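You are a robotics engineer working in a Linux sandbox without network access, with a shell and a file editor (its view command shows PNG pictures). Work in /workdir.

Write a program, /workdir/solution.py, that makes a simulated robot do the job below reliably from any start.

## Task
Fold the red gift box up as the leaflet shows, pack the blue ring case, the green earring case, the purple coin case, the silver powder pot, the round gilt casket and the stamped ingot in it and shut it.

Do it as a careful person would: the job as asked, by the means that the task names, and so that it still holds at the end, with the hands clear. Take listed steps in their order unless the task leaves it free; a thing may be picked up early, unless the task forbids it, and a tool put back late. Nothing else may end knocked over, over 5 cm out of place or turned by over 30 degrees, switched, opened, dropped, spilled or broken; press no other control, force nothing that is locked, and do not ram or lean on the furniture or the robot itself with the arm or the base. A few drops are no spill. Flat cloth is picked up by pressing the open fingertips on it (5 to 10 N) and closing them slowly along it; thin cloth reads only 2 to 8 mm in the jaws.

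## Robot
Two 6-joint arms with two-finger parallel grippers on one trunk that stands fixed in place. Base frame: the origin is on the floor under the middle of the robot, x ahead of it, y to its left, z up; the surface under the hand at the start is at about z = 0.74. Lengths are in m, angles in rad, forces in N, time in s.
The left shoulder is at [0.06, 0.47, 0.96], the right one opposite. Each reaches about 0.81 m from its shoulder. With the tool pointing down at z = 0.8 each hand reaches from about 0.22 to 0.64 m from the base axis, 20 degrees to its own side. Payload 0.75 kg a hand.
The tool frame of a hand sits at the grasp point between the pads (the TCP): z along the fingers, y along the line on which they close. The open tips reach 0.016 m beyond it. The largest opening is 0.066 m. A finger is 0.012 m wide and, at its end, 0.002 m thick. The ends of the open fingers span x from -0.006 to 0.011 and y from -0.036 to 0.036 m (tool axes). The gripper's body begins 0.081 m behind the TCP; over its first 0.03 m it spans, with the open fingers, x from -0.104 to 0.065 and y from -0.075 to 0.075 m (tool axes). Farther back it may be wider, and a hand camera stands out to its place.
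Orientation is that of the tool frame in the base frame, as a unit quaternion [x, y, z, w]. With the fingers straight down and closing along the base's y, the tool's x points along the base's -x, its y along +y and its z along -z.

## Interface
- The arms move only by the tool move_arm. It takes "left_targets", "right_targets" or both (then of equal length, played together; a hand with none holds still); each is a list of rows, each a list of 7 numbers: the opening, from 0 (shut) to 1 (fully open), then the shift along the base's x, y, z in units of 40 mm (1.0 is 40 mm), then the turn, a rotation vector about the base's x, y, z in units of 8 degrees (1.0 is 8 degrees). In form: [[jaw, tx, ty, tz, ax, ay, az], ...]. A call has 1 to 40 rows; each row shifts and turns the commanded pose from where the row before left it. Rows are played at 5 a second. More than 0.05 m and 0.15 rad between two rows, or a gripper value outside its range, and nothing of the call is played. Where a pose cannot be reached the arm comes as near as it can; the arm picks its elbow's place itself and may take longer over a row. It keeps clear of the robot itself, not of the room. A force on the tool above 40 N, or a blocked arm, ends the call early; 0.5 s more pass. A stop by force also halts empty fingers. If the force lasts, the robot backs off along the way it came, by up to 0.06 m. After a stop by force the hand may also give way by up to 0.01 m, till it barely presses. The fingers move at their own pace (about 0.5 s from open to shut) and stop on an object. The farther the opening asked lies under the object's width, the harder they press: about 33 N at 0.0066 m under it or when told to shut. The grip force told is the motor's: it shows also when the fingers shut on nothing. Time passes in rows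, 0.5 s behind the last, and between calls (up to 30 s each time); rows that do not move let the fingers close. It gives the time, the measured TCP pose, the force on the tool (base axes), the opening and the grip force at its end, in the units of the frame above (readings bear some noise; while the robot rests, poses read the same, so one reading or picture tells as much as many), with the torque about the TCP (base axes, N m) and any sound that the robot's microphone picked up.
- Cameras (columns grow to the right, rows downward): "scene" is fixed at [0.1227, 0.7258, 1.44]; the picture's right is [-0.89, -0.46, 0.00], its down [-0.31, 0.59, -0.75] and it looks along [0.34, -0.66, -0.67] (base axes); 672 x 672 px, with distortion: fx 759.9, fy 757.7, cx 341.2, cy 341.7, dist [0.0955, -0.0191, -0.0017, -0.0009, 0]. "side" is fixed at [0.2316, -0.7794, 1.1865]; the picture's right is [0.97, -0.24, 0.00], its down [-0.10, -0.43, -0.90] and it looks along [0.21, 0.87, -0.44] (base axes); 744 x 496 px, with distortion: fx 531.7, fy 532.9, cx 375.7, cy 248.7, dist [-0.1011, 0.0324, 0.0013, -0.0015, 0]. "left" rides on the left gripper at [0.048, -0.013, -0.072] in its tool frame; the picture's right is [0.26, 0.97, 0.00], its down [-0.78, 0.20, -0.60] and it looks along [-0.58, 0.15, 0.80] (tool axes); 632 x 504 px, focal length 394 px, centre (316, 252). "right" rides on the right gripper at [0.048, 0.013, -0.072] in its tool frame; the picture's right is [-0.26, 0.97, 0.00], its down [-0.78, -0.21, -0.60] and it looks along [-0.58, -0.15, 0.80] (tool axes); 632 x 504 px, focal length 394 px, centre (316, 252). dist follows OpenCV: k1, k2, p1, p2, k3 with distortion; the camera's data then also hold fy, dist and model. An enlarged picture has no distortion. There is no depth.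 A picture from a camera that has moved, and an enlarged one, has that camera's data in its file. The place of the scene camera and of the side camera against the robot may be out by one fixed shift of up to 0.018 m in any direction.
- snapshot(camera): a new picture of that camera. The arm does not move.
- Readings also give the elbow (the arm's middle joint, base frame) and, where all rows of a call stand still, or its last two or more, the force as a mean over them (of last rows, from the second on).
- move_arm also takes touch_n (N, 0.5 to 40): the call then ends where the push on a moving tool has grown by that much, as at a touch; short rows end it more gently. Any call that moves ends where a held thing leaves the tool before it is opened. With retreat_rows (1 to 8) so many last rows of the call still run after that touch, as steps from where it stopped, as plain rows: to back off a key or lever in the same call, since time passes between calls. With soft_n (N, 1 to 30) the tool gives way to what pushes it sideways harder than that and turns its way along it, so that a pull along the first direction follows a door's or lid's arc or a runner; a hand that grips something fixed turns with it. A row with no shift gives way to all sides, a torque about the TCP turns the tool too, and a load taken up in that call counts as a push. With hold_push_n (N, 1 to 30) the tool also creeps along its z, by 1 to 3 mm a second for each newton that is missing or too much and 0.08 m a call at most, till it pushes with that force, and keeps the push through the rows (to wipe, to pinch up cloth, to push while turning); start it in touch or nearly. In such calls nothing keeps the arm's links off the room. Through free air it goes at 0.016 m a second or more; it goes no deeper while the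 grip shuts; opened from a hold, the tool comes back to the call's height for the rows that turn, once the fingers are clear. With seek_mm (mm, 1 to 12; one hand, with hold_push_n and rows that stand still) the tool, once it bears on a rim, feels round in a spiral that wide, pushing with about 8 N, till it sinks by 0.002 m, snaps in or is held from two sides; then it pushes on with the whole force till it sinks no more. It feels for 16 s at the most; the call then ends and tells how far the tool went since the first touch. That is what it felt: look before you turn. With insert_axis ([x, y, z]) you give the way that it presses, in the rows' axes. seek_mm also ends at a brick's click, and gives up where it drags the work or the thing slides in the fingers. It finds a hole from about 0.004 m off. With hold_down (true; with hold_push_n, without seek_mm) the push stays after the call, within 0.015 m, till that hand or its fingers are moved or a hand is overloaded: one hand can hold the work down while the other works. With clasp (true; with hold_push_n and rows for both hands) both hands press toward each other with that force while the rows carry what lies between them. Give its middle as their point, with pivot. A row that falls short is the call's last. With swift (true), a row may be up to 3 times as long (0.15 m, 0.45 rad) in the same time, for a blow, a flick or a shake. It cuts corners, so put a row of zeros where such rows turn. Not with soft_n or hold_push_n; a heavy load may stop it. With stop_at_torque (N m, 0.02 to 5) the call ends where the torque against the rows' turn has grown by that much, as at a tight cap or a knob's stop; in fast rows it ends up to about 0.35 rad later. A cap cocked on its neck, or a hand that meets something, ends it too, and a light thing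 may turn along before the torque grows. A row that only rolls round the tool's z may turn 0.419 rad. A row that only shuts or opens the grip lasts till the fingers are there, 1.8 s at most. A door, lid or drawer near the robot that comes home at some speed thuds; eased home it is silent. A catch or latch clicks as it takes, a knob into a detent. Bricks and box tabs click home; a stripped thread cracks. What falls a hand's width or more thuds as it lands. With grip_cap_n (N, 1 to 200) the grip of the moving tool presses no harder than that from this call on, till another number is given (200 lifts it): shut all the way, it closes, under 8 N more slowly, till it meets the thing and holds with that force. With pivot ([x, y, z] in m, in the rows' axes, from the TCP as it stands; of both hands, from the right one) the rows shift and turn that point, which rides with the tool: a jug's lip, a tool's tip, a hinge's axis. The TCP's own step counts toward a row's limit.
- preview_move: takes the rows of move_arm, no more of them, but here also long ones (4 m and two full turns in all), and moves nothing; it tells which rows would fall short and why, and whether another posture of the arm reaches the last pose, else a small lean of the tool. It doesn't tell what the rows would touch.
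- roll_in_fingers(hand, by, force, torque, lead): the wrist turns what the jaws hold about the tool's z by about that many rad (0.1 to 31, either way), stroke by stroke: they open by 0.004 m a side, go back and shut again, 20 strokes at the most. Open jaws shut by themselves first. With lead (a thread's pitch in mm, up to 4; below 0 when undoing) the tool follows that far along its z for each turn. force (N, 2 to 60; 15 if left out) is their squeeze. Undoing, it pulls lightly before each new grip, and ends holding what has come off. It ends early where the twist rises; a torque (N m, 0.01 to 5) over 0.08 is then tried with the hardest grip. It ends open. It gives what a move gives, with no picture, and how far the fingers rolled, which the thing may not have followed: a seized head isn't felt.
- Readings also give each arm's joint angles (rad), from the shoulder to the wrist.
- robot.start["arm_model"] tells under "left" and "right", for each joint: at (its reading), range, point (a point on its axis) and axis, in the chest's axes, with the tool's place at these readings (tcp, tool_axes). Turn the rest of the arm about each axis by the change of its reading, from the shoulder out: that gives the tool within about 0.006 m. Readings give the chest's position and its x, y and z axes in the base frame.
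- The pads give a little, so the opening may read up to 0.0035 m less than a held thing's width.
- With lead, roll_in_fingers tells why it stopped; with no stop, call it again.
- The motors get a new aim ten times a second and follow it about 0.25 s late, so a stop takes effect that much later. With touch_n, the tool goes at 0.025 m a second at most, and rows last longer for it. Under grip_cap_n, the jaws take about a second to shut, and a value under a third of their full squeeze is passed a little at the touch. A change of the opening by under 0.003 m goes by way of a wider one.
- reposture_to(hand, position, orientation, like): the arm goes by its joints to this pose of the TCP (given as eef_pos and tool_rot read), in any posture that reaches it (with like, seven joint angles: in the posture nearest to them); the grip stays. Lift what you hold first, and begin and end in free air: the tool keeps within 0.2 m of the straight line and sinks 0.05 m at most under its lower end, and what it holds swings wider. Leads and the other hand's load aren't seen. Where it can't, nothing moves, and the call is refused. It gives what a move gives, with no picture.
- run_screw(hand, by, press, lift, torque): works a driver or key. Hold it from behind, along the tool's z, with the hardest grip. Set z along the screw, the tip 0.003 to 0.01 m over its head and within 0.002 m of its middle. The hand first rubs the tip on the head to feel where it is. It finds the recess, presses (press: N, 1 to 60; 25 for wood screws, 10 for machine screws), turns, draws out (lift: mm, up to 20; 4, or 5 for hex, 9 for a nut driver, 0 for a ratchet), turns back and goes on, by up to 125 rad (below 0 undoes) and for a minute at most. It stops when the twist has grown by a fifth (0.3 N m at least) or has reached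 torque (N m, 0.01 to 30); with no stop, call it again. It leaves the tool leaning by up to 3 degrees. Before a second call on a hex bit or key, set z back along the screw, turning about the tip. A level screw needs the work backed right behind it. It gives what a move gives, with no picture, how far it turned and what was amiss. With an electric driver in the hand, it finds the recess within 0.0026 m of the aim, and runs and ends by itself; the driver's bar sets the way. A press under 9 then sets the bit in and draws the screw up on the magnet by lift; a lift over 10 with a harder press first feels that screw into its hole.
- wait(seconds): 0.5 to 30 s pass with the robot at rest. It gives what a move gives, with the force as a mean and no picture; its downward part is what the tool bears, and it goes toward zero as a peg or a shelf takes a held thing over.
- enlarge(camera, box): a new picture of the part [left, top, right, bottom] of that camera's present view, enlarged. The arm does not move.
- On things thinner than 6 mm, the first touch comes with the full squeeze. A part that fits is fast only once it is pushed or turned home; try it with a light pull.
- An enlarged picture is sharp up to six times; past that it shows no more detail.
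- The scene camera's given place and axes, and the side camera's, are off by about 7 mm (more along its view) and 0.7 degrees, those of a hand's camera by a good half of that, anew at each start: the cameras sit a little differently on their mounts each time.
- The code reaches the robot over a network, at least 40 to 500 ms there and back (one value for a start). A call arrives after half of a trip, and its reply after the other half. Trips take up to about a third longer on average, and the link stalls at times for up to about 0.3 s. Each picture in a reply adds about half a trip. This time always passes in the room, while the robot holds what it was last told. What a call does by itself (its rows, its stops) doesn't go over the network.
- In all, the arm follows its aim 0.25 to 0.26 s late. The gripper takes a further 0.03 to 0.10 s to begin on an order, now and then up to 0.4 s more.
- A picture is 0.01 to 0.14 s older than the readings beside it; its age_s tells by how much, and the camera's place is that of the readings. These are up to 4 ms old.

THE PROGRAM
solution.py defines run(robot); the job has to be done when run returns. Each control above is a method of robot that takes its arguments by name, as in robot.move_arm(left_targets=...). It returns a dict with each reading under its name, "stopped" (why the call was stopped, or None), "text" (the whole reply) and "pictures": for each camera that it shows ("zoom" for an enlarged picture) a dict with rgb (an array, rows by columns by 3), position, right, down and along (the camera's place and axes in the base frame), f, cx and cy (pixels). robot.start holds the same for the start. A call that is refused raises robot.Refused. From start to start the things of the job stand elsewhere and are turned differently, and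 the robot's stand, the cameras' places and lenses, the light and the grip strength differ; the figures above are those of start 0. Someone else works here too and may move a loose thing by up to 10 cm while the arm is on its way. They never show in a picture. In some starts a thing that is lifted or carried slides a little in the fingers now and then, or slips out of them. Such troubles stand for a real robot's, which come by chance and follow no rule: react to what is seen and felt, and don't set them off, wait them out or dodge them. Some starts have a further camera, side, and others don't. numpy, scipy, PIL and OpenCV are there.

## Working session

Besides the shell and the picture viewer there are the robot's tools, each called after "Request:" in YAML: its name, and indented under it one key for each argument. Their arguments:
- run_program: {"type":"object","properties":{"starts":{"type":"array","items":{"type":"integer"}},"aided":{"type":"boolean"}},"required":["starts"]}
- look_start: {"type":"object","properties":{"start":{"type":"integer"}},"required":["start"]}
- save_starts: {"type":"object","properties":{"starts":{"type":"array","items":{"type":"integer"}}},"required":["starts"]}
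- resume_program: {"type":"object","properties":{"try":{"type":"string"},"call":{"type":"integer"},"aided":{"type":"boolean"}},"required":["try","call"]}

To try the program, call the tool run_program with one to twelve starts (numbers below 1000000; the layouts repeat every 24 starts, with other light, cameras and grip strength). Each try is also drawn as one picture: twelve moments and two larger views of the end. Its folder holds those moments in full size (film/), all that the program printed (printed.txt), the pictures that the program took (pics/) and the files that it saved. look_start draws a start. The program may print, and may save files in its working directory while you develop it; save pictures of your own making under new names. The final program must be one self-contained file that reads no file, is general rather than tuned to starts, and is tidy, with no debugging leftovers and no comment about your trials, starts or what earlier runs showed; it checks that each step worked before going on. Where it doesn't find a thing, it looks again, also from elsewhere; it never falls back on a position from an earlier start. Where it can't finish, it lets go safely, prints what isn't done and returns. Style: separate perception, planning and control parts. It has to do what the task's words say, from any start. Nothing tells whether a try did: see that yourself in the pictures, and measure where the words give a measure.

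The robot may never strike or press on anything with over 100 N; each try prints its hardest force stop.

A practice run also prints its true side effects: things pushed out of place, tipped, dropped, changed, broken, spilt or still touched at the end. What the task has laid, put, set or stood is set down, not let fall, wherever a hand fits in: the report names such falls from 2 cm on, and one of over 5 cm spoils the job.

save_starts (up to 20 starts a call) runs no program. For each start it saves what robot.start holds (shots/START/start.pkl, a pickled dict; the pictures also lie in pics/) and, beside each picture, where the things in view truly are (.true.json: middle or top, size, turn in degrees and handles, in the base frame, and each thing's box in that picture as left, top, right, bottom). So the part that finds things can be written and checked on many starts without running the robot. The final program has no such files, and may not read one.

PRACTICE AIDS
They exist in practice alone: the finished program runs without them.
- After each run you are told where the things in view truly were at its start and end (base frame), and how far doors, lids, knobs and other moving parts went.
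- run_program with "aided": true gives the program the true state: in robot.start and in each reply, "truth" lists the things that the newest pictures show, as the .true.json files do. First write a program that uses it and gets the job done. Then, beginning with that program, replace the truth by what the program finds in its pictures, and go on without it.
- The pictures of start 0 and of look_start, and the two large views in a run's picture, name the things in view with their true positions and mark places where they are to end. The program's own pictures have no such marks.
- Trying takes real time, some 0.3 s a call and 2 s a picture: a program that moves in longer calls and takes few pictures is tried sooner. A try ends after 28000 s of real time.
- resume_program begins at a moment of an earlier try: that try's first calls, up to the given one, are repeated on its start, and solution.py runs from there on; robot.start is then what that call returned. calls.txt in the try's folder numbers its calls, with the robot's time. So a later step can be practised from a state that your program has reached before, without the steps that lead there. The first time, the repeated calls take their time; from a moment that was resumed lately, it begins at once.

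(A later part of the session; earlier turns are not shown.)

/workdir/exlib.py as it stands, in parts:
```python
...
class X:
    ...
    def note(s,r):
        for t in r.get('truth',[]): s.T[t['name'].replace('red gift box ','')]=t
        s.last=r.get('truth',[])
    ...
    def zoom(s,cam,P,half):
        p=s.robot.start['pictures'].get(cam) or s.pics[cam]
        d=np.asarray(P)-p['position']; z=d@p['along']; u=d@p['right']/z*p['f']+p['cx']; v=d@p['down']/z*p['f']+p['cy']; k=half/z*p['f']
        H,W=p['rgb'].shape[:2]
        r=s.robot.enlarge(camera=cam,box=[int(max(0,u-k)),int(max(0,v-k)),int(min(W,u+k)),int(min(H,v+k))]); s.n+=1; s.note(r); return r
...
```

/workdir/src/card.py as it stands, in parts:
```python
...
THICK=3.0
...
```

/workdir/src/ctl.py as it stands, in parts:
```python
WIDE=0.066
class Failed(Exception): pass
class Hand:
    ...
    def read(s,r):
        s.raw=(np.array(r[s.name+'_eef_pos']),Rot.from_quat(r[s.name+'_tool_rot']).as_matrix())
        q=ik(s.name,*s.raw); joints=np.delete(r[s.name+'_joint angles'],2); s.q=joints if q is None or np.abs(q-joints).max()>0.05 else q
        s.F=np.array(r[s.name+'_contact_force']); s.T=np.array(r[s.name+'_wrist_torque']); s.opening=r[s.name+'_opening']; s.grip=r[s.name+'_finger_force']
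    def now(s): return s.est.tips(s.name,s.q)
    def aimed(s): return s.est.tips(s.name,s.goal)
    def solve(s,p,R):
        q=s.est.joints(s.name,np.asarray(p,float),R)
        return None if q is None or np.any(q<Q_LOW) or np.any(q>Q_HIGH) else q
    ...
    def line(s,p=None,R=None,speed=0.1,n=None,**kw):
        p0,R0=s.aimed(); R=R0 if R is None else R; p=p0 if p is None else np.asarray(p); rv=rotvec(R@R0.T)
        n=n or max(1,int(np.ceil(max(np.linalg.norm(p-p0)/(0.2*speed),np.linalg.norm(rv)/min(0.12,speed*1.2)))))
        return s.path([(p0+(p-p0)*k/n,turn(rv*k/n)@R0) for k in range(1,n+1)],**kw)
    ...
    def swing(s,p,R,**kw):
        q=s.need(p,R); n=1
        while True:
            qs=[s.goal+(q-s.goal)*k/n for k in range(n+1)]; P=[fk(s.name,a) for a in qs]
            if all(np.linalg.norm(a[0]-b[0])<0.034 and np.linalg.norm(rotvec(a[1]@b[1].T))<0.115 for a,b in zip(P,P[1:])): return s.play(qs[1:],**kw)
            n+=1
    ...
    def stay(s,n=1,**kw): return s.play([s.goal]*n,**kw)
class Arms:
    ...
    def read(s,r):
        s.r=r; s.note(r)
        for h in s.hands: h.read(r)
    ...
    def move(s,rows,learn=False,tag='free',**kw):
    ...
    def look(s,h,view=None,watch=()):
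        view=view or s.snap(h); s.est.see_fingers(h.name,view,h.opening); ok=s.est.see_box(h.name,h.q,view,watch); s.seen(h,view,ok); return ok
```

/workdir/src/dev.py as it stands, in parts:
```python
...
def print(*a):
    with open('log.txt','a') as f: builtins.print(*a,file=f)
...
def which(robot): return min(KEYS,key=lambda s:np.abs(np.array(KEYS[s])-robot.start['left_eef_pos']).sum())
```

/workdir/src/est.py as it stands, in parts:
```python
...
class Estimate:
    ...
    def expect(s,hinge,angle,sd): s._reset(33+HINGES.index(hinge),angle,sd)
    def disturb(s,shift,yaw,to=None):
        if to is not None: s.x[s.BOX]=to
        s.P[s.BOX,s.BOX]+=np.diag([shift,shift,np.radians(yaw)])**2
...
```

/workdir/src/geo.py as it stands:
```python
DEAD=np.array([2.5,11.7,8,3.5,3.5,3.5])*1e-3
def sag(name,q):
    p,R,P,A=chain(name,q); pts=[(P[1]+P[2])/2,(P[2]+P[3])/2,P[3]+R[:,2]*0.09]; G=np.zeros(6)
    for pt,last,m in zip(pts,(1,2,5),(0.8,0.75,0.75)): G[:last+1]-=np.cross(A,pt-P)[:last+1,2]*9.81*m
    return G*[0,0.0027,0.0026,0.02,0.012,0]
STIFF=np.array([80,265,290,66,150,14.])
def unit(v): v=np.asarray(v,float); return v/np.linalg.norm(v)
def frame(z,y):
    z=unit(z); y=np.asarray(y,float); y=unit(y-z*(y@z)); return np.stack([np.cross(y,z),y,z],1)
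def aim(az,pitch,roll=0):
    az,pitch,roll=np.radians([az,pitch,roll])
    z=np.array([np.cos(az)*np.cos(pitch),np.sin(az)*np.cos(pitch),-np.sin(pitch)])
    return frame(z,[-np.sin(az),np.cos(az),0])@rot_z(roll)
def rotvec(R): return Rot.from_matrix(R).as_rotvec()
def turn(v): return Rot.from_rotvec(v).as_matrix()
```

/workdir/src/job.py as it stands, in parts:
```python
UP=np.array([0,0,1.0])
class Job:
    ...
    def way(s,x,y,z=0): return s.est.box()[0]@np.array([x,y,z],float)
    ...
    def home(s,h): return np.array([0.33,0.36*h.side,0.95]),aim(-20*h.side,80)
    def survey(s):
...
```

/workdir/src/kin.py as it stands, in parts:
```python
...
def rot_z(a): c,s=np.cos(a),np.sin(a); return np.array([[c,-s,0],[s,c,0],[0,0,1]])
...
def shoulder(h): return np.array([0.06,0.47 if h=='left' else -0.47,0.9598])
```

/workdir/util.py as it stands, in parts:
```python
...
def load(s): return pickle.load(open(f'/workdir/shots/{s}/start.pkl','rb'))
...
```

View /workdir/tmp/m.png

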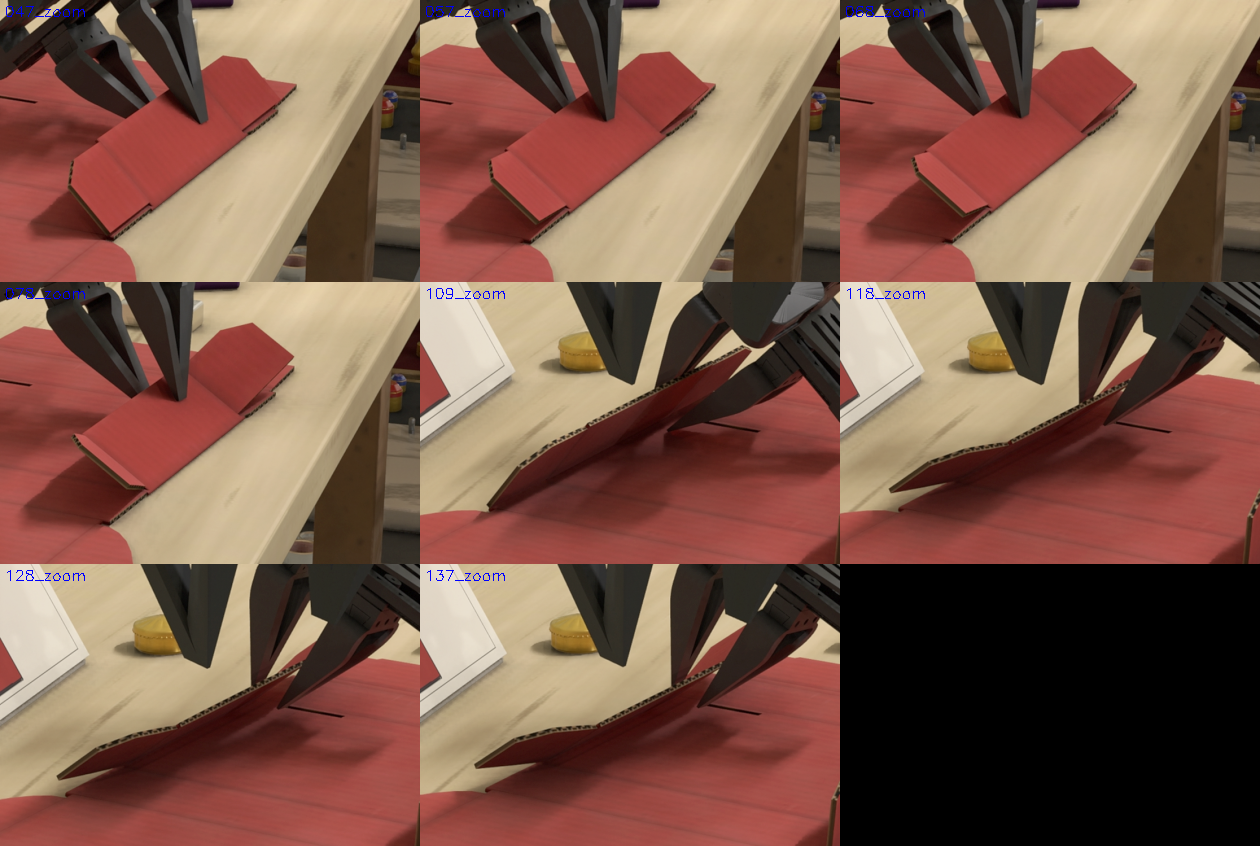

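```bash
cd /workdir
cat > ch.py <<'EOF'
import numpy as np
from scipy.optimize import fsolve
def m(t): return np.where(t<13,t,0.4*t+7.8)
def pt(f,t,i,r):
    a=np.radians([f,f+t,f+t+i]); d=np.c_[-np.cos(a),np.sin(a)]; H=[np.array([-69,1.5])]; H+=[H[0]+47*d[0]]; H+=[H[1]+7*d[1]]
    n=np.array([d[2][1],-d[2][0]]); return H,H[2]+r*d[2]-1.5*n,n,d[2]
for r in(32,22):
  for delta in(-20,0,20):
    print('r',r,'delta',delta); x=np.array([10,10,.3])
    for i in(8,15,22,30,38,46,54,62):
        def eq(x):
            H,P,n,d=pt(x[0],x[1],i,r); F=x[2]*(n*np.cos(np.radians(delta))+d*np.sin(np.radians(delta)))
            M=[(P-h)[1]*F[0]-(P-h)[0]*F[1] for h in H]; return [M[0]-1.04*m(x[0]),M[1]-m(x[1]),M[2]-m(i)]
        x=fsolve(eq,x); H,P,n,d=pt(x[0],x[1],i,r); print(f'  f{x[0]:.0f} t{x[1]:.0f} i{i} sum{x[0]+x[1]+i:.0f} P',P.round(),'edge',(H[2]+49*d).round(),f'F{x[2]*5:.1f}')
EOF
python3 ch.py
```

```text
r 32 delta -20
  f28 t10 i8 sum46 P [-140.   50.] edge [-150.   63.] F1.4
  f49 t22 i15 sum86 P [-106.   75.] edge [-106.   92.] F2.3
  f48 t29 i22 sum99 P [-99.  75.] edge [-94.  92.] F2.8
  f39 t38 i30 sum106 P [-100.   69.] edge [-94.  85.] F3.3
  f23 t45 i38 sum106 P [-108.   57.] edge [-102.   73.] F3.9
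  f9 t52 i46 sum107 P [-111.   46.] edge [-105.   62.] F4.4
  f-0 t59 i54 sum112 P [-109.   37.] edge [-101.   52.] F5.0
  f-9 t65 i62 sum117 P [-106.   29.] edge [-97.  43.] F5.5
r 32 delta 0
  f31 t10 i8 sum49 P [-137.   53.] edge [-147.   67.] F1.2
  f59 t22 i15 sum97 P [-92.  81.] edge [-88.  98.] F2.2
  f64 t30 i22 sum117 P [-76.  80.] edge [-67.  95.] F2.6
  f62 t39 i30 sum131 P [-70.  75.] edge [-58.  87.] F3.1
  f51 t48 i38 sum137 P [-75.  68.] edge [-62.  78.] F3.6
  f34 t56 i46 sum136 P [-86.  58.] edge [-73.  69.] F4.1
  f13 t63 i54 sum130 P [-97.  44.] edge [-85.  56.] F4.6
  f4 t70 i62 sum136 P [-96.  34.] edge [-83.  45.] F5.1
r 32 delta 20
  f34 t10 i8 sum51 P [-134.   56.] edge [-144.   71.] F1.3
  f70 t23 i15 sum108 P [-77.  84.] edge [-70.  99.] F2.3
  f81 t31 i22 sum134 P [-53.  78.] edge [-40.  90.] F2.7
  f85 t41 i30 sum156 P [-41.  68.] edge [-25.  74.] F3.2
  f79 t51 i38 sum167 P [-43.  61.] edge [-26.  64.] F3.8
  f64 t59 i46 sum170 P [-54.  57.] edge [-37.  58.] F4.3
  f42 t68 i54 sum164 P [-71.  50.] edge [-54.  53.] F4.8
  f16 t76 i62 sum154 P [-86.  37.] edge [-70.  43.] F5.3
r 22 delta -20
  f41 t10 i8 sum59 P [-122.   56.] edge [-134.   80.] F2.0
  f62 t25 i15 sum102 P [-88.  72.] edge [-81.  98.] F3.4
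  f55 t33 i22 sum110 P [-90.  68.] edge [-79.  93.] F4.1
  f37 t41 i30 sum108 P [-103.   58.] edge [-93.  83.] F4.9
  f11 t49 i38 sum98 P [-117.   39.] edge [-112.   65.] F5.7
  f-2 t55 i46 sum100 P [-118.   28.] edge [-112.   54.] F6.5
  f-16 t61 i54 sum99 P [-117.   16.] edge [-111.   42.] F7.3
  f-29 t66 i62 sum99 P [-114.    5.] edge [-108.   31.] F8.1
r 22 delta 0
  f45 t11 i8 sum63 P [-118.   59.] edge [-128.   84.] F1.8
  f78 t26 i15 sum118 P [-68.  74.] edge [-54.  97.] F3.1
  f80 t34 i22 sum136 P [-60.  71.] edge [-40.  88.] F3.8
  f70 t44 i30 sum143 P [-66.  66.] edge [-43.  81.] F4.5
  f49 t52 i38 sum139 P [-83.  59.] edge [-62.  76.] F5.2
  f19 t60 i46 sum126 P [-103.   43.] edge [-86.  64.] F6.0
  f2 t68 i54 sum124 P [-108.   29.] edge [-91.  50.] F6.7
  f-12 t74 i62 sum124 P [-107.   17.] edge [-91.  38.] F7.4
r 22 delta 20
  f49 t11 i8 sum67 P [-114.   62.] edge [-123.   88.] F1.9
  f93 t26 i15 sum134 P [-49.  71.] edge [-29.  89.] F3.3
  f104 t36 i22 sum161 P [-32.  60.] edge [-6. 67.] F3.9
  f102 t46 i30 sum179 P [-31.  53.] edge [-4. 52.] F4.7
  f87 t56 i38 sum181 P [-44.  54.] edge [-17.  52.] F5.4
  f59 t65 i46 sum170 P [-68.  53.] edge [-41.  56.] F6.2
  f22 t74 i54 sum150 P [-94.  38.] edge [-70.  50.] F6.9
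  f0 t82 i62 sum144 P [-100.   23.] edge [-77.  37.] F7.7
```

```bash
cd /workdir && cat > src/fold.py <<'EOF'
FLAPS={'side+':((96.6,0),(1,0),46.4,25),'side-':((-96.6,0),(-1,0),46.4,25),'wing+':((92,194),(1,0),38.5,8),'wing-':((-92,194),(-1,0),38.5,8),
       'flap':((0,244),(0,1),38.5,20),'inner':((0,-119.5),(0,-1),49.5,10),'front':((0,-69),(0,-1),47,0)}
def rest_after(angle): return 0.6*max(0.0,angle-13)
def fold_for(rest): return rest/0.6+13
def touch_gap(width,inset,angle,tilt):
    """The opening (mm) at which the outer finger touches a flap, the inner tip standing inset mm inside the crease."""
    a,t=np.radians([angle,tilt]); r=np.linspace(0,width,60)
    x=inset+r*np.cos(a)+1.5*np.sin(a); z=r*np.sin(a)-1.5-1.5*np.cos(a)-1.8*np.sin(t)
    across,up=x*np.cos(t)+z*np.sin(t),z*np.cos(t)-x*np.sin(t)
    return across[up>=min(0,up.max())].max()
def reaches(hand,poses,margin=0.015):
    return all(hand.solve(p+margin*unit((p-shoulder(hand.name))*[1,1,0]),R) is not None for p,R in poses)
class Grip:
    """Tool poses astride one crease: the inner fingertip stands on the card and is the pivot."""
    def __init__(s,job,hand,at,out,along,lean,width=0):
        s.job=job; s.hand=hand; s.at=at; s.way=out; s.along=along; s.lean=lean; s.width=width; s.place()
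    def place(s):
        s.out=s.job.way(*s.way); s.axis=np.cross(s.out,UP); c=s.job.at(*s.at,THICK)
        s.home=s.axis*np.sign(s.axis@(shoulder(s.hand.name)-c)); s.crease=c+s.home*s.along/1000
        lam=np.radians(s.lean); z=-UP*np.cos(lam)-s.home*np.sin(lam); x=s.home*np.cos(lam)-UP*np.sin(lam); s.R=np.stack([x,np.cross(z,x),z],1)
    def pivot(s,inset): return s.crease-s.out*inset/1000
    def pose(s,inset,gap,tilt,lift=0.0):
        T=turn(s.axis*np.radians(tilt))
        return s.pivot(inset)+(T@(s.out*gap/2-s.R[:,0]*5*np.sign(s.lean))+UP*(lift+1.8*max(0,np.sin(np.radians(tilt)))))/1000,T@s.R
    def settle(s,inset,gap,tilt):
        """Takes the place where the fingertips have come to stand as the pivot."""
        s.crease=s.crease+np.clip(s.hand.now()[0]-s.pose(inset,gap,tilt)[0],-0.004,0.004)
def choose_grip(job,name,keys,hands=None,least=4):
    at,out,width,along=FLAPS[name]
    for lean in range(least,40,2):
        for hand in hands or job.arms.hands:
            g=Grip(job,hand,at,out,along,lean,width)
            if reaches(hand,keys(g)): return g
    raise Failed(f'no hand reaches the {name}')
def crease_keys(g): return [g.pose(10,62,-4),g.pose(10,62,0,55),g.pose(14,38,50),g.pose(44,30,42),g.pose(44,66,0,55)]
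def land(J,g,inset,gap,tilt,force):
    A,h=J.arms,g.hand
    A.move({h:h.line(*g.pose(inset,gap,tilt,55),gap=gap/1000)+h.line(*g.pose(inset,gap,tilt,7),speed=0.1)},learn=True,grip_cap_n=30)
    A.move({h:h.line(*g.pose(inset,gap,tilt),n=2,push=-UP*10,at=g.pivot(inset-6))},tag='land')
    g.settle(inset,gap,tilt)
    return h.line(*g.pose(inset,gap,tilt),n=1,push=-UP*force,at=g.pivot(inset-6))
def leave(J,g,inset,gap,tilt):
    A,h=J.arms,g.hand; wide=min(66,gap+14)
    A.move({h:h.line(*g.pose(inset,gap,tilt,2),n=1,push=np.zeros(3))+h.line(*g.pose(inset,wide,tilt,5),n=2,gap=wide/1000)+h.line(*g.pose(inset,wide,0,55),speed=0.12)},tag='free')
def prise(J,g,rest):
    A,h=J.arms,g.hand; P=J.P
    edge=g.width*np.cos(np.radians(rest))+1.5*np.sin(np.radians(rest)); inset=min(P['a1'] if rest<8 else P['a2'],59-edge); gap=inset+edge+7
    tilt=-np.degrees(3/gap)-1.5 if rest<8 else -1.5
    rows=land(J,g,inset,gap,tilt,P['F'])
    if A.r['stopped']: leave(J,g,inset,gap,tilt); return rest
    A.move({h:rows+h.line(*g.pose(inset,inset+edge,tilt),n=3,gap=0)+h.stay(1)},grip_cap_n=P['N'],tag='shut')
    if A.r['stopped'] or h.opening*1000<edge-8: leave(J,g,inset,h.opening*1000,tilt); return rest
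    rise=np.degrees(np.arctan2(g.width*np.sin(np.radians(rest))-1.5,inset+edge))-tilt
    def held(t):
        inside=inset*np.interp(t,[15,45],[1,0.4]); psi=np.radians(rise+t); angle=psi+np.arcsin(inside/g.width*np.sin(psi))
        return np.degrees(angle),inside,(inside*np.cos(psi)+g.width*np.cos(angle-psi))*np.cos(np.radians(rise))-1
    tilts=np.linspace(tilt,P['tilt'],10)[1:]; poses=[g.pose(*held(t)[1:],t) for t in tilts]; angle,inset,gap=held(tilts[-1])
    A.move({h:h.path(poses[:3],push=-UP*P['F'],at=g.pivot(-14))+h.path(poses[3:])},tag=f'turn->{angle:.0f},{gap:.0f}')
    tilt=np.degrees(rotvec(h.now()[1]@g.R.T)@g.axis); gap=h.opening*1000; g.settle(inset,gap,tilt)
    leave(J,g,inset,gap,tilt)
    return rest_after(angle)
def wrap(J,g,rest,goal):
    A,h=J.arms,g.hand; P=J.P
    edge=g.width*np.cos(np.radians(rest))+1.5; inset=min(g.width+1,61-edge); gap=66
    top=min(goal,135 if inset<g.width-12 else 178)
    angles=np.linspace(rest,top,15)[1:]; tilts=np.interp(angles,[rest,min(rest+62,122),135,180],[0,42,42,P['end']])
    gaps=np.array([touch_gap(g.width,inset,a,t) for a,t in zip(angles,tilts)])
    rows=land(J,g,inset,gap,0,P['Fw'])
    if A.r['stopped']: leave(J,g,inset,gap,0); return rest
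    poses=[g.pose(inset,w,t) for w,t in zip(gaps,tilts)]; told=(gaps-np.linspace(1,2,len(gaps)))/1000
    rows+=h.line(*g.pose(inset,inset+edge,0),n=1,gap=(inset+edge)/1000)+h.path(poses[:9],gap=told[:9],push=-UP*P['Fw'],at=g.pivot(inset-10))
    A.move({h:rows+h.path(poses[9:],gap=told[9:],push=-UP*(P['Fw']+2),at=g.pivot(inset-gaps[-1]*0.7))},tag=f'wrap a{inset:.0f}->{top:.0f},{gaps[-1]:.0f}')
    if A.r['stopped']: leave(J,g,inset,h.opening*1000,20); return rest_after(top-20)
    A.move({h:h.path(poses[-2::-2],gap=gaps[-2::-2]/1000,push=-UP*6,at=g.pivot(inset))+h.line(*g.pose(inset,66,0,55),speed=0.12,gap=WIDE,push=np.zeros(3))})
    return rest_after(top)
def angle_of(J,name):
    a=J.est.angles(); return a[name]+(a['top'] if name=='inner' else 0)
def crease(J,name,target,goal):
    A,E=J.arms,J.est; g=choose_grip(J,name,crease_keys); h=g.hand; print('==',name,h.name,'lean',g.lean)
    A.move({h:h.swing(*g.pose(10,62,0,85),gap=WIDE)+h.line(*g.pose(10,62,0,55))},learn=True); A.look(h)
    for _ in range(6):
        rest=angle_of(J,name)
        if rest>=target: break
        g=choose_grip(J,name,crease_keys,[h],g.lean)
        guess=prise(J,g,rest) if rest<J.P['sw'] else wrap(J,g,rest,goal)
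        E.disturb(0.006,2)
        if name=='inner': E.expect('top',guess/2-3,3); E.expect(name,guess/2-3,8)
        else: E.expect(name,guess,12)
        A.look(h,watch=[name]); print('   guess',round(guess))
    A.move({h:h.line(h.aimed()[0]+UP*0.04)})
def park(J,*hands): J.arms.move({h:h.swing(*J.home(h)) for h in hands})
def choose_hold(J,h,at,least,keys=lambda g:[]):
    for tilt,lean in sorted(((t,l) for t in range(least,42,4) for l in range(0,30,4)),key=lambda c:np.hypot(*c)):
        g=Grip(J,h,at,(0,h.side),0,lean); g.tilt=-tilt
        if reaches(h,[g.pose(0,0,-tilt),g.pose(0,0,-tilt,75)]+keys(g)): return g
    raise Failed(f'the {h.name} hand cannot hold the card down')
def hold(J,grips,force):
    A=J.arms
    A.move({g.hand:g.hand.swing(*g.pose(0,0,g.tilt,75),gap=0.0)+g.hand.line(*g.pose(0,0,g.tilt,8)) for g in grips},learn=True,grip_cap_n=30)
    A.move({g.hand:g.hand.line(*g.pose(0,0,g.tilt),n=2,push=-UP*7) for g in grips},tag='land')
    for g in grips: g.settle(0,0,g.tilt)
    A.move({g.hand:g.hand.line(*g.pose(0,0,g.tilt),n=1,push=-UP*force) for g in grips},tag='hold')
def let_go(J,*hands):
    for h in hands: h.goal=h.q
    J.arms.move({h:h.line(h.aimed()[0]+UP*0.003,n=1,push=np.zeros(3))+h.line(h.aimed()[0]+UP*0.075) for h in hands})
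def drag(J,to):
    A,E=J.arms,J.est; b0=E.x[E.BOX].copy(); to=np.array(to); print('== drag',b0,to)
    def moved(p,u):
        b=b0+(to-b0)*u; return np.r_[b[:2],0]+rot_z(b[2]-b0[2])@(p-np.r_[b0[:2],0])
    def end(g): p,R=g.pose(0,0,g.tilt); return [(moved(p,1),R)]
    grips=[choose_hold(J,J.right,(0,-45),12,end),choose_hold(J,J.left,(0,190),12,end)]; F=J.P['Fd']
    hold(J,grips,F); starts=[g.hand.now()[0] for g in grips]
    n=int(max(np.linalg.norm(moved(p,1)-p) for p in starts)/0.008)+2; rows={}
    for g,p in zip(grips,starts):
        h=g.hand; R=h.aimed()[1]; way=moved(p,1)-p; pull=F*(J.P['mu']*way/max(np.linalg.norm(way),0.004)-UP)
        rows[h]=sum((h.path([(moved(p,k/n),R)],push=pull) for k in range(1,n+1)),[])
    A.move(rows,tag='drag')
    ends=[g.hand.now()[0] for g in grips]; a,b=starts[1]-starts[0],ends[1]-ends[0]; yaw=np.arctan2(b[1],b[0])-np.arctan2(a[1],a[0])
    centre=np.mean(ends,0)+rot_z(yaw)@(np.r_[b0[:2],0]-np.mean(starts,0))
    let_go(J,*A.hands); E.disturb(0.006,2,np.r_[centre[:2],b0[2]+yaw]); print('   felt',E.x[E.BOX])
    for h in A.hands: A.look(h)
FINGER_END=np.array([(x,y,z) for z,xs,ys in((0,(-5,5),(0,1.8)),(-19,(-11,9),(0,9))) for x in xs for y in ys])
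def ear_path(g,end,reach,side,top):
    """Poses and openings that sweep an ear round its hinge with the inner finger and pinch it against the side."""
    along=g.job.way(0,end); hinge=g.job.at(g.at[0],66*end,THICK/2); poses=[]; gaps=[]
    finger=(FINGER_END*[1,-np.sign(g.R[:,1]@g.out),1])@g.R.T
    for angle in np.r_[-12,np.linspace(0,top,14)]:
        a=np.radians(angle); lean=np.radians(np.interp(angle,[0,90],[side,90])); up=g.out*np.cos(lean)+UP*np.sin(lean); inward=UP*np.cos(lean)-g.out*np.sin(lean)
        span=along*np.cos(a)+inward*np.sin(a); face=along*np.sin(a)-inward*np.cos(a)
        tip=span*reach+up*27+face*(1.5-(finger@face).min())
        outer=np.interp(angle,[95,125],[46.4*np.cos(np.radians(min(side,90)))+5,1.5]); gap=max(0.0,outer-tip@g.out)
        poses.append((hinge+(tip+g.out*gap/2)/1000,g.R)); gaps.append(gap/1000)
    return poses,gaps
def fold_ear(J,h,name):
    A,E=J.arms,J.est; side='side'+name[-1]; end=1 if name[0]=='b' else -1
    path=lambda g:ear_path(g,end,36 if end<0 else 32,E.angles()[side],J.P['ear'])
    g=choose_grip(J,side,lambda g:path(g)[0],[h],8); poses,gaps=path(g); print('==',name,h.name,'lean',g.lean)
    above=lambda pose:(pose[0]-pose[1][:,2]*0.045,pose[1])
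    A.move({h:h.swing(above(poses[0])[0]+UP*0.02,g.R,gap=WIDE)+h.line(*above(poses[0]))},learn=True); A.look(h)
    g.place(); poses,gaps=path(g)
    A.move({h:h.line(*above(poses[0]),gap=gaps[0])+h.stay(1)+h.line(*poses[0])+h.path(poses[1:9],gap=gaps[1:9])},tag='ear90',grip_cap_n=15)
    A.move({h:h.path(poses[9:],gap=gaps[9:])},tag=f'pinch{gaps[-1]*1000:.0f}')
    if J.P.get('zoom'): A.zoom('side',poses[-1][0],0.08)
    A.move({h:h.path(poses[-2:8:-1],gap=gaps[-2:8:-1])+h.line(*above(poses[9]))})
    E.disturb(0.002,1); E.expect(name,rest_after(J.P['ear']),10); E.expect(side,E.angles()[side],4)
    A.move({h:h.line(h.aimed()[0]+UP*0.02+g.home*0.02,gap=WIDE)}); A.look(h,watch=[name])
ROLL=[(-180,30,0,-40),(-178,5,0,-40),(-158,6,0,-40),(-146,29,0,-42),(-124,56,0,-45),(-95,72,10,-48),(-66,72,26,-48),(-52,66,34,-48),(-38,53,36,-28),(-39,41,32,-18),(-46,26,24,-5),(-60.5,22,9,0)]
def roll_path(g,keys,step=8):
    poses=[]; gaps=[]
    for a,b in zip(keys,keys[1:]):
        a,b=np.array(a,float),np.array(b,float); n=int(max(np.hypot(*(b-a)[:2]),abs(b-a)[3]*1.3)/step)+1
        for k in range(1,n+1):
            y,z,gap,tilt=a+(b-a)*k/n; poses.append(g.pose(y+69,gap,tilt,z-3)); gaps.append(gap/1000)
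    return poses,gaps
def roll_front(J):
    A,E,h=J.arms,J.est,J.right
    g=choose_grip(J,'front',lambda g:roll_path(g,ROLL)[0],[h],0); print('== front lean',g.lean)
    first=g.pose(-180+69,0,-40,60)
    A.move({h:h.swing(*first,gap=WIDE)+h.stay(1)},learn=True); A.look(h); g.place()
    A.move({h:h.line(*g.pose(-180+69,0,-40,27),gap=0)},learn=True,grip_cap_n=25)
    for i,j in((0,2),(2,4),(4,6),(6,7),(7,8),(8,9),(9,10),(10,11)):
        poses,gaps=roll_path(g,ROLL[i:j+1]); A.move({h:h.path(poses,gap=gaps)},tag=f'roll{j}')
        if j in(4,7,9,11): A.zoom('side',J.at(0,-69,30),0.13)
EOF
cat >> src/dev.py <<'EOF'
def checkpoint(J,name):
    A=J.arms; st=dict(x=J.est.x,P=J.est.P,last=J.est.last,fingers=J.est.fingers,n=A.n,t=A.r['t'],pos=A.r['left_eef_pos'],k=getattr(J,'k',-1),extra=getattr(J,'extra',None),
        cams={k:{a:np.asarray(b) for a,b in p.items() if a!='rgb' and not isinstance(b,str) and b is not None}|{'shape':p['rgb'].shape} for k,p in J.robot.start['pictures'].items()} if not hasattr(A,'cams') else A.cams,
        hands=[dict(goal=h.goal,cmd=h.cmd,sense=h.sense,bias=h.bias,gap=h.gap,load=h.load) for h in A.hands])
    pickle.dump(st,open(f'ck_{name}.pkl','wb')); print('## checkpoint',name,'call',A.n,'t',A.r['t'])
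def restore(robot):
    J=Job(robot); A=J.arms; st=min(pickle.loads(base64.b64decode(CK)),key=lambda st:np.abs(np.array(st['pos'])-robot.start['left_eef_pos']).sum()+np.abs(st['t']-robot.start['t'])*0.001)
    J.est.x,J.est.P,J.est.last,J.est.fingers,A.n,A.cams,J.k,J.extra=st['x'],st['P'],st['last'],st['fingers'],st['n'],st['cams'],st['k'],st['extra']
    for h,d in zip(A.hands,st['hands']): h.__dict__.update(d)
    print('== restored',st['k'],st['t'],robot.start['t']); return J
def _zoom(s,cam,P,half):
    pics=getattr(s,'cams',None) or {k:dict(p,shape=p['rgb'].shape) for k,p in s.robot.start['pictures'].items()}
    p=pics.get(cam)
    if p is None: cam='scene'; p=pics[cam]
    d=np.asarray(P)-p['position']; z=d@p['along']; u=d@p['right']/z*p['f']+p['cx']; v=d@p['down']/z*p['f']+p['cy']; k=half/z*p['f']; H,W=p['shape'][:2]
    r=s.robot.enlarge(camera=cam,box=[int(max(0,u-k)),int(max(0,v-k)),int(min(W,u+k)),int(min(H,v+k))]); s.n+=1; s.note(r); return r
Arms.zoom=_zoom
EOF
cat > mk.sh <<'EOF'
#!/bin/bash
# mk.sh eN.py [checkpoint files]
cd /workdir; e=$1; shift; cat src/kin.py src/geo.py src/card.py src/est.py src/ctl.py src/job.py src/fold.py $(ls src/more*.py 2>/dev/null) src/dev.py $e > solution.py
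if [ $# -gt 0 ]; then python3 -c "
import sys,pickle,base64
print('CK=',repr(base64.b64encode(pickle.dumps([pickle.load(open(f,'rb')) for f in sys.argv[1:]])).decode()))" "$@" >> solution.py; fi
python3 -c "import ast;ast.parse(open('solution.py').read())"
EOF
cat > lg.sh <<'EOF'
#!/bin/bash
# lg.sh RUN START [from-pattern]
f=$(ls -d /workdir/runs/$1_start$2*|head -1)/log.txt
awk -v p="${3:-==}" 'index($0,p){on=1} on' $f | sed -e 's/(the readings are from after the stop)//; s/ ; the commanded.*//; s/; the commanded.*//; s/ [a-z+-]*=-\?1\b//g; s/ B\[0\.[0-9]*, [^t]*t0$//; s/ True / /' | cut -c1-190
EOF
cat > e10.py <<'EOF'
def run(robot):
    J=Job(robot); J.k=which(robot); J.survey(); A,E=J.arms,J.est; L,R=A.hands
    J.P=dict(a1=9,a2=14,F=21,N=12,tilt=50,Fw=16,end=18,sw=36,Fd=9,mu=0.3,ear=152,zoom=1)
    b=E.x[E.BOX]; mid=J.at(0,55,0); drag(J,(0.415,mid[1]-0.055,0)); park(J,L,R)
    for n in('side-','side+'): crease(J,n,76,146); park(J,L,R)
    checkpoint(J,'sides')
    hold(J,[choose_hold(J,L,(0,95),16)],14)
    for n in('fear-','fear+'): fold_ear(J,R,n)
    park(J,R); let_go(J,L); hold(J,[choose_hold(J,R,(0,-100),16)],14)
    for n in('bear-','bear+'): fold_ear(J,L,n)
    park(J,L); let_go(J,R); checkpoint(J,'ears')
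    crease(J,'inner',22,0); park(J,L,R); checkpoint(J,'inner')
    hold(J,[choose_hold(J,L,(0,35),36)],18); roll_front(J)
EOF
./mk.sh e10.py
```

```text
(no output)
```

Request:
run_program:
  starts: [10,15,9]
  aided: true

```text
start 10: the program crashed; ended at 254 s after 117 calls; force stops 0; side effects: gift box front is still touched; picture: runs/015_start10/film.png
truly, at the start (base frame, m): red gift box middle [0.429, -0.106, 0.741], turned -8.0 degrees; blue ring case middle [0.502, 0.432, 0.75], turned 41.0 degrees; red gift box inside top [0.43, -0.104, 0.743], turned -8.0 degrees; green earring case middle [0.588, 0.188, 0.749], turned 24.0 degrees; purple coin case middle [0.424, -0.429, 0.748], turned 115.0 degrees; silver powder pot middle [0.426, 0.251, 0.75], turned -160.0 degrees; round gilt casket middle [0.608, -0.276, 0.75], turned -162.0 degrees; stamped ingot middle [0.428, -0.325, 0.748], turned -6.0 degrees; red gift box left lid wing middle [0.348, 0.091, 0.741], turned to 0.0 degrees (shut 90.0, open 0.0); red gift box inner wall middle [0.408, -0.251, 0.741], turned to -0.0 degrees (shut 90.0, open 0.0); red gift box wall top middle [0.412, -0.225, 0.741], turned to -0.0 degrees (shut 90.0, open 0.0); red gift box front wall middle [0.416, -0.198, 0.741], turned to -0.0 degrees (shut 90.0, open 0.0); red gift box left back ear middle [0.324, 0.003, 0.741], turned to 0.0 degrees (shut 90.0, open 0.0); red gift box lid middle [0.456, 0.072, 0.741], turned to -0.0 degrees (shut 90.0, open 0.0); red gift box right front ear middle [0.534, -0.218, 0.741], turned to -0.0 degrees (shut 90.0, open 0.0); red gift box lid flap middle [0.468, 0.154, 0.741], turned to 0.0 degrees (shut 90.0, open 0.0)
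truly, at the end (base frame, m): red gift box middle [0.413, -0.097, 0.741], turned -6.0 degrees; blue ring case middle [0.502, 0.432, 0.75], turned 41.0 degrees; red gift box inside top [0.413, -0.095, 0.743], turned -6.0 degrees; green earring case middle [0.588, 0.188, 0.749], turned 24.0 degrees; purple coin case middle [0.424, -0.429, 0.748], turned 115.0 degrees; silver powder pot middle [0.426, 0.251, 0.75], turned -160.0 degrees; round gilt casket middle [0.608, -0.276, 0.75], turned -162.0 degrees; stamped ingot middle [0.428, -0.325, 0.748], turned -6.0 degrees; red gift box front wall middle [0.403, -0.189, 0.741], turned to -0.0 degrees (shut 90.0, open 0.0); red gift box wall top middle [0.4, -0.216, 0.741], turned to 0.4 degrees (shut 90.0, open 0.0); red gift box inner wall middle [0.398, -0.242, 0.742], turned to 0.1 degrees (shut 90.0, open 0.0); red gift box left back ear middle [0.321, 0.005, 0.764], turned to -0.8 degrees (shut 90.0, open 0.0); red gift box right front ear middle [0.505, -0.202, 0.764], turned to -0.4 degrees (shut 90.0, open 0.0); red gift box left front ear middle [0.301, -0.181, 0.764], turned to -0.2 degrees (shut 90.0, open 0.0); red gift box left side middle [0.311, -0.086, 0.764], turned to 76.2 degrees (shut 90.0, open 0.0); red gift box left lid wing middle [0.323, 0.097, 0.742], turned to 0.5 degrees (shut 90.0, open 0.0)
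truly, parts that move: red gift box left lid wing turns from 90 (shut) to 0 (open) degrees: 0 at the start, 0 to 0.5 on the way, 0.5 at the end; red gift box inner wall turns from 90 (shut) to 0 (open) degrees: -0 at the start, -0 to 0.1 on the way, 0.1 at the end; red gift box wall top turns from 90 (shut) to 0 (open) degrees: -0 at the start, -0 to 0.4 on the way, 0.4 at the end; red gift box front wall turns from 90 (shut) to 0 (open) degrees: -0 at the start, -0.1 to 0.4 on the way, -0 at the end; red gift box left back ear turns from 90 (shut) to 0 (open) degrees: 0 at the start, -7.4 to 0 on the way, -0.8 at the end; red gift box lid turns from 90 (shut) to 0 (open) degrees: -0 at the start, -0 to 0.1 on the way, 0 at the end; red gift box right front ear turns from 90 (shut) to 0 (open) degrees: -0 at the start, -8.1 to 0.2 on the way, -0.4 at the end; red gift box lid flap turns from 90 (shut) to 0 (open) degrees: 0 at the start, 0 to 0.2 on the way, 0.2 at the end
Traceback (most recent call last):
  File "solution.py", line 600, in run
    for n in('bear-','bear+'): fold_ear(J,L,n)
                               ~~~~~~~~^^^^^^^
  File "solution.py", line 514, in fold_ear
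    g=choose_grip(J,side,lambda g:path(g)[0],[h],8); poses,gaps=path(g); print('==',name,h.name,'lean',g.lean)
  File "solution.py", line 411, in choose_grip
    raise Failed(f'no hand reaches the {name}')
<run_path>.Failed: no hand reaches the side+

start 15: the program crashed; ended at 119 s after 62 calls; force stops 1, the hardest at 40 N; side effects: none; picture: runs/015_start15/film.png
truly, at the start (base frame, m): red gift box middle [0.455, -0.056, 0.741], turned 7.0 degrees; blue ring case middle [0.408, 0.312, 0.75], turned -145.0 degrees; red gift box inside top [0.455, -0.054, 0.743], turned 7.0 degrees; green earring case middle [0.582, 0.318, 0.749], turned 104.0 degrees; purple coin case middle [0.587, -0.371, 0.748], turned -107.0 degrees; silver powder pot middle [0.501, 0.351, 0.75], turned -116.0 degrees; round gilt casket middle [0.34, -0.392, 0.75], turned -68.0 degrees; stamped ingot middle [0.43, -0.294, 0.748], turned -88.0 degrees; red gift box left front ear middle [0.347, -0.165, 0.741], turned to -0.0 degrees (shut 90.0, open 0.0); red gift box left side middle [0.336, -0.071, 0.741], turned to 0.0 degrees (shut 90.0, open 0.0); red gift box front wall middle [0.466, -0.148, 0.741], turned to -0.0 degrees (shut 90.0, open 0.0); red gift box wall top middle [0.47, -0.175, 0.741], turned to -0.0 degrees (shut 90.0, open 0.0); red gift box left back ear middle [0.324, 0.021, 0.741], turned to 0.0 degrees (shut 90.0, open 0.0); red gift box inner wall middle [0.473, -0.201, 0.741], turned to -0.0 degrees (shut 90.0, open 0.0); red gift box left lid wing middle [0.323, 0.112, 0.741], turned to 0.0 degrees (shut 90.0, open 0.0); red gift box back wall middle [0.443, 0.036, 0.741], turned to -0.0 degrees (shut 90.0, open 0.0)
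truly, at the end (base frame, m): red gift box middle [0.452, -0.06, 0.741], turned 4.0 degrees; blue ring case middle [0.408, 0.312, 0.75], turned -145.0 degrees; red gift box inside top [0.452, -0.059, 0.743], turned 4.0 degrees; green earring case middle [0.582, 0.318, 0.749], turned 104.0 degrees; purple coin case middle [0.587, -0.371, 0.748], turned -107.0 degrees; silver powder pot middle [0.501, 0.351, 0.75], turned -116.0 degrees; round gilt casket middle [0.34, -0.392, 0.75], turned -68.0 degrees; stamped ingot middle [0.43, -0.294, 0.748], turned -88.0 degrees; red gift box right side middle [0.572, -0.051, 0.742], turned to 0.3 degrees (shut 90.0, open 0.0); red gift box right front ear middle [0.579, -0.146, 0.742], turned to 0.2 degrees (shut 90.0, open 0.0); red gift box front wall middle [0.46, -0.153, 0.742], turned to 0.1 degrees (shut 90.0, open 0.0); red gift box wall top middle [0.462, -0.18, 0.742], turned to 0.0 degrees (shut 90.0, open 0.0); red gift box right back ear middle [0.565, 0.041, 0.742], turned to 0.4 degrees (shut 90.0, open 0.0); red gift box inner wall middle [0.464, -0.206, 0.742], turned to 0.0 degrees (shut 90.0, open 0.0); red gift box back wall middle [0.445, 0.032, 0.741], turned to -0.0 degrees (shut 90.0, open 0.0); box leaflet middle [0.729, -0.019, 0.873], turned -88.0 degrees
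truly, parts that move: red gift box left front ear turns from 90 (shut) to 0 (open) degrees: -0 at the start, -3.9 to -0 on the way, -1 at the end; red gift box left side turns from 90 (shut) to 0 (open) degrees: 0 at the start, 0 to 135.7 on the way, 75.3 at the end; red gift box front wall turns from 90 (shut) to 0 (open) degrees: -0 at the start, -0 to 0.3 on the way, 0.1 at the end; red gift box wall top turns from 90 (shut) to 0 (open) degrees: -0 at the start, -0 to -0 on the way, 0 at the end; red gift box left back ear turns from 90 (shut) to 0 (open) degrees: 0 at the start, -4 to 0.1 on the way, -1 at the end; red gift box inner wall turns from 90 (shut) to 0 (open) degrees: -0 at the start, -0 to -0 on the way, 0 at the end; red gift box left lid wing turns from 90 (shut) to 0 (open) degrees: 0 at the start, 0 to 0.3 on the way, 0.3 at the end; red gift box back wall turns from 90 (shut) to 0 (open) degrees: -0 at the start, -0.2 to 0.1 on the way, -0 at the end
Traceback (most recent call last):
  File "solution.py", line 595, in run
    for n in('side-','side+'): crease(J,n,76,146); park(J,L,R)
                               ~~~~~~^^^^^^^^^^^^
  File "solution.py", line 461, in crease
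    g=choose_grip(J,name,crease_keys,[h],g.lean)
  File "solution.py", line 411, in choose_grip
    raise Failed(f'no hand reaches the {name}')
<run_path>.Failed: no hand reaches the side+

start 9: the program crashed; ended at 120 s after 54 calls; force stops 1, the hardest at 40 N; side effects: none; picture: runs/015_start9/film.png
truly, at the start (base frame, m): red gift box middle [0.419, -0.042, 0.741], turned 7.0 degrees; blue ring case middle [0.664, 0.365, 0.75], turned -158.0 degrees; red gift box inside top [0.419, -0.04, 0.743], turned 7.0 degrees; green earring case middle [0.483, 0.416, 0.749], turned 84.0 degrees; purple coin case middle [0.399, -0.418, 0.748], turned 163.0 degrees; silver powder pot middle [0.416, 0.374, 0.75], turned -161.0 degrees; round gilt casket middle [0.571, -0.289, 0.75], turned -100.0 degrees; stamped ingot middle [0.46, -0.252, 0.748], turned 50.0 degrees; red gift box left front ear middle [0.311, -0.15, 0.741], turned to -0.0 degrees (shut 90.0, open 0.0); red gift box left lid wing middle [0.289, 0.127, 0.741], turned to 0.0 degrees (shut 90.0, open 0.0); red gift box lid middle [0.398, 0.137, 0.741], turned to -0.0 degrees (shut 90.0, open 0.0); red gift box left side middle [0.3, -0.056, 0.741], turned to 0.0 degrees (shut 90.0, open 0.0); red gift box left back ear middle [0.289, 0.036, 0.741], turned to 0.0 degrees (shut 90.0, open 0.0); red gift box front wall middle [0.43, -0.134, 0.741], turned to -0.0 degrees (shut 90.0, open 0.0); red gift box wall top middle [0.433, -0.161, 0.741], turned to -0.0 degrees (shut 90.0, open 0.0); red gift box back wall middle [0.408, 0.05, 0.741], turned to -0.0 degrees (shut 90.0, open 0.0)
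truly, at the end (base frame, m): red gift box middle [0.445, -0.043, 0.742], turned 6.0 degrees; blue ring case middle [0.664, 0.365, 0.75], turned -158.0 degrees; red gift box inside top [0.445, -0.042, 0.743], turned 6.0 degrees; green earring case middle [0.483, 0.416, 0.749], turned 84.0 degrees; purple coin case middle [0.399, -0.418, 0.748], turned 163.0 degrees; silver powder pot middle [0.416, 0.374, 0.75], turned -161.0 degrees; round gilt casket middle [0.571, -0.289, 0.75], turned -100.0 degrees; stamped ingot middle [0.46, -0.252, 0.748], turned 50.0 degrees; red gift box lid flap middle [0.419, 0.219, 0.742], turned to 0.1 degrees (shut 90.0, open 0.0); red gift box left front ear middle [0.353, -0.148, 0.764], turned to -1.1 degrees (shut 90.0, open 0.0); red gift box inner wall middle [0.459, -0.189, 0.742], turned to -0.0 degrees (shut 90.0, open 0.0); red gift box wall top middle [0.456, -0.162, 0.742], turned to -0.0 degrees (shut 90.0, open 0.0); red gift box left lid wing middle [0.318, 0.128, 0.742], turned to 0.5 degrees (shut 90.0, open 0.0); red gift box lid middle [0.427, 0.136, 0.742], turned to 0.0 degrees (shut 90.0, open 0.0); red gift box front wall middle [0.454, -0.136, 0.742], turned to 0.1 degrees (shut 90.0, open 0.0); wooden cloth tray middle [0.455, -0.605, 0.75], turned 0.0 degrees
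truly, parts that move: red gift box left front ear turns from 90 (shut) to 0 (open) degrees: -0 at the start, -6.4 to -0 on the way, -1.1 at the end; red gift box left lid wing turns from 90 (shut) to 0 (open) degrees: 0 at the start, 0 to 0.5 on the way, 0.5 at the end; red gift box lid turns from 90 (shut) to 0 (open) degrees: -0 at the start, -0 to -0 on the way, 0 at the end; red gift box left side turns from 90 (shut) to 0 (open) degrees: 0 at the start, 0 to 139.2 on the way, 78.3 at the end; red gift box left back ear turns from 90 (shut) to 0 (open) degrees: 0 at the start, -6.4 to 0 on the way, -1.1 at the end; red gift box front wall turns from 90 (shut) to 0 (open) degrees: -0 at the start, -0 to 0.7 on the way, 0.1 at the end; red gift box wall top turns from 90 (shut) to 0 (open) degrees: -0 at the start, -0 to -0 on the way, -0 at the end; red gift box back wall turns from 90 (shut) to 0 (open) degrees: -0 at the start, -0.3 to 0.1 on the way, -0 at the end
Traceback (most recent call last):
  File "solution.py", line 595, in run
    for n in('side-','side+'): crease(J,n,76,146); park(J,L,R)
                               ~~~~~~^^^^^^^^^^^^
  File "solution.py", line 456, in crease
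    A,E=J.arms,J.est; g=choose_grip(J,name,crease_keys); h=g.hand; print('==',name,h.name,'lean',g.lean)
                        ~~~~~~~~~~~^^^^^^^^^^^^^^^^^^^^
  File "solution.py", line 411, in choose_grip
    raise Failed(f'no hand reaches the {name}')
<run_path>.Failed: no hand reaches the side+
```

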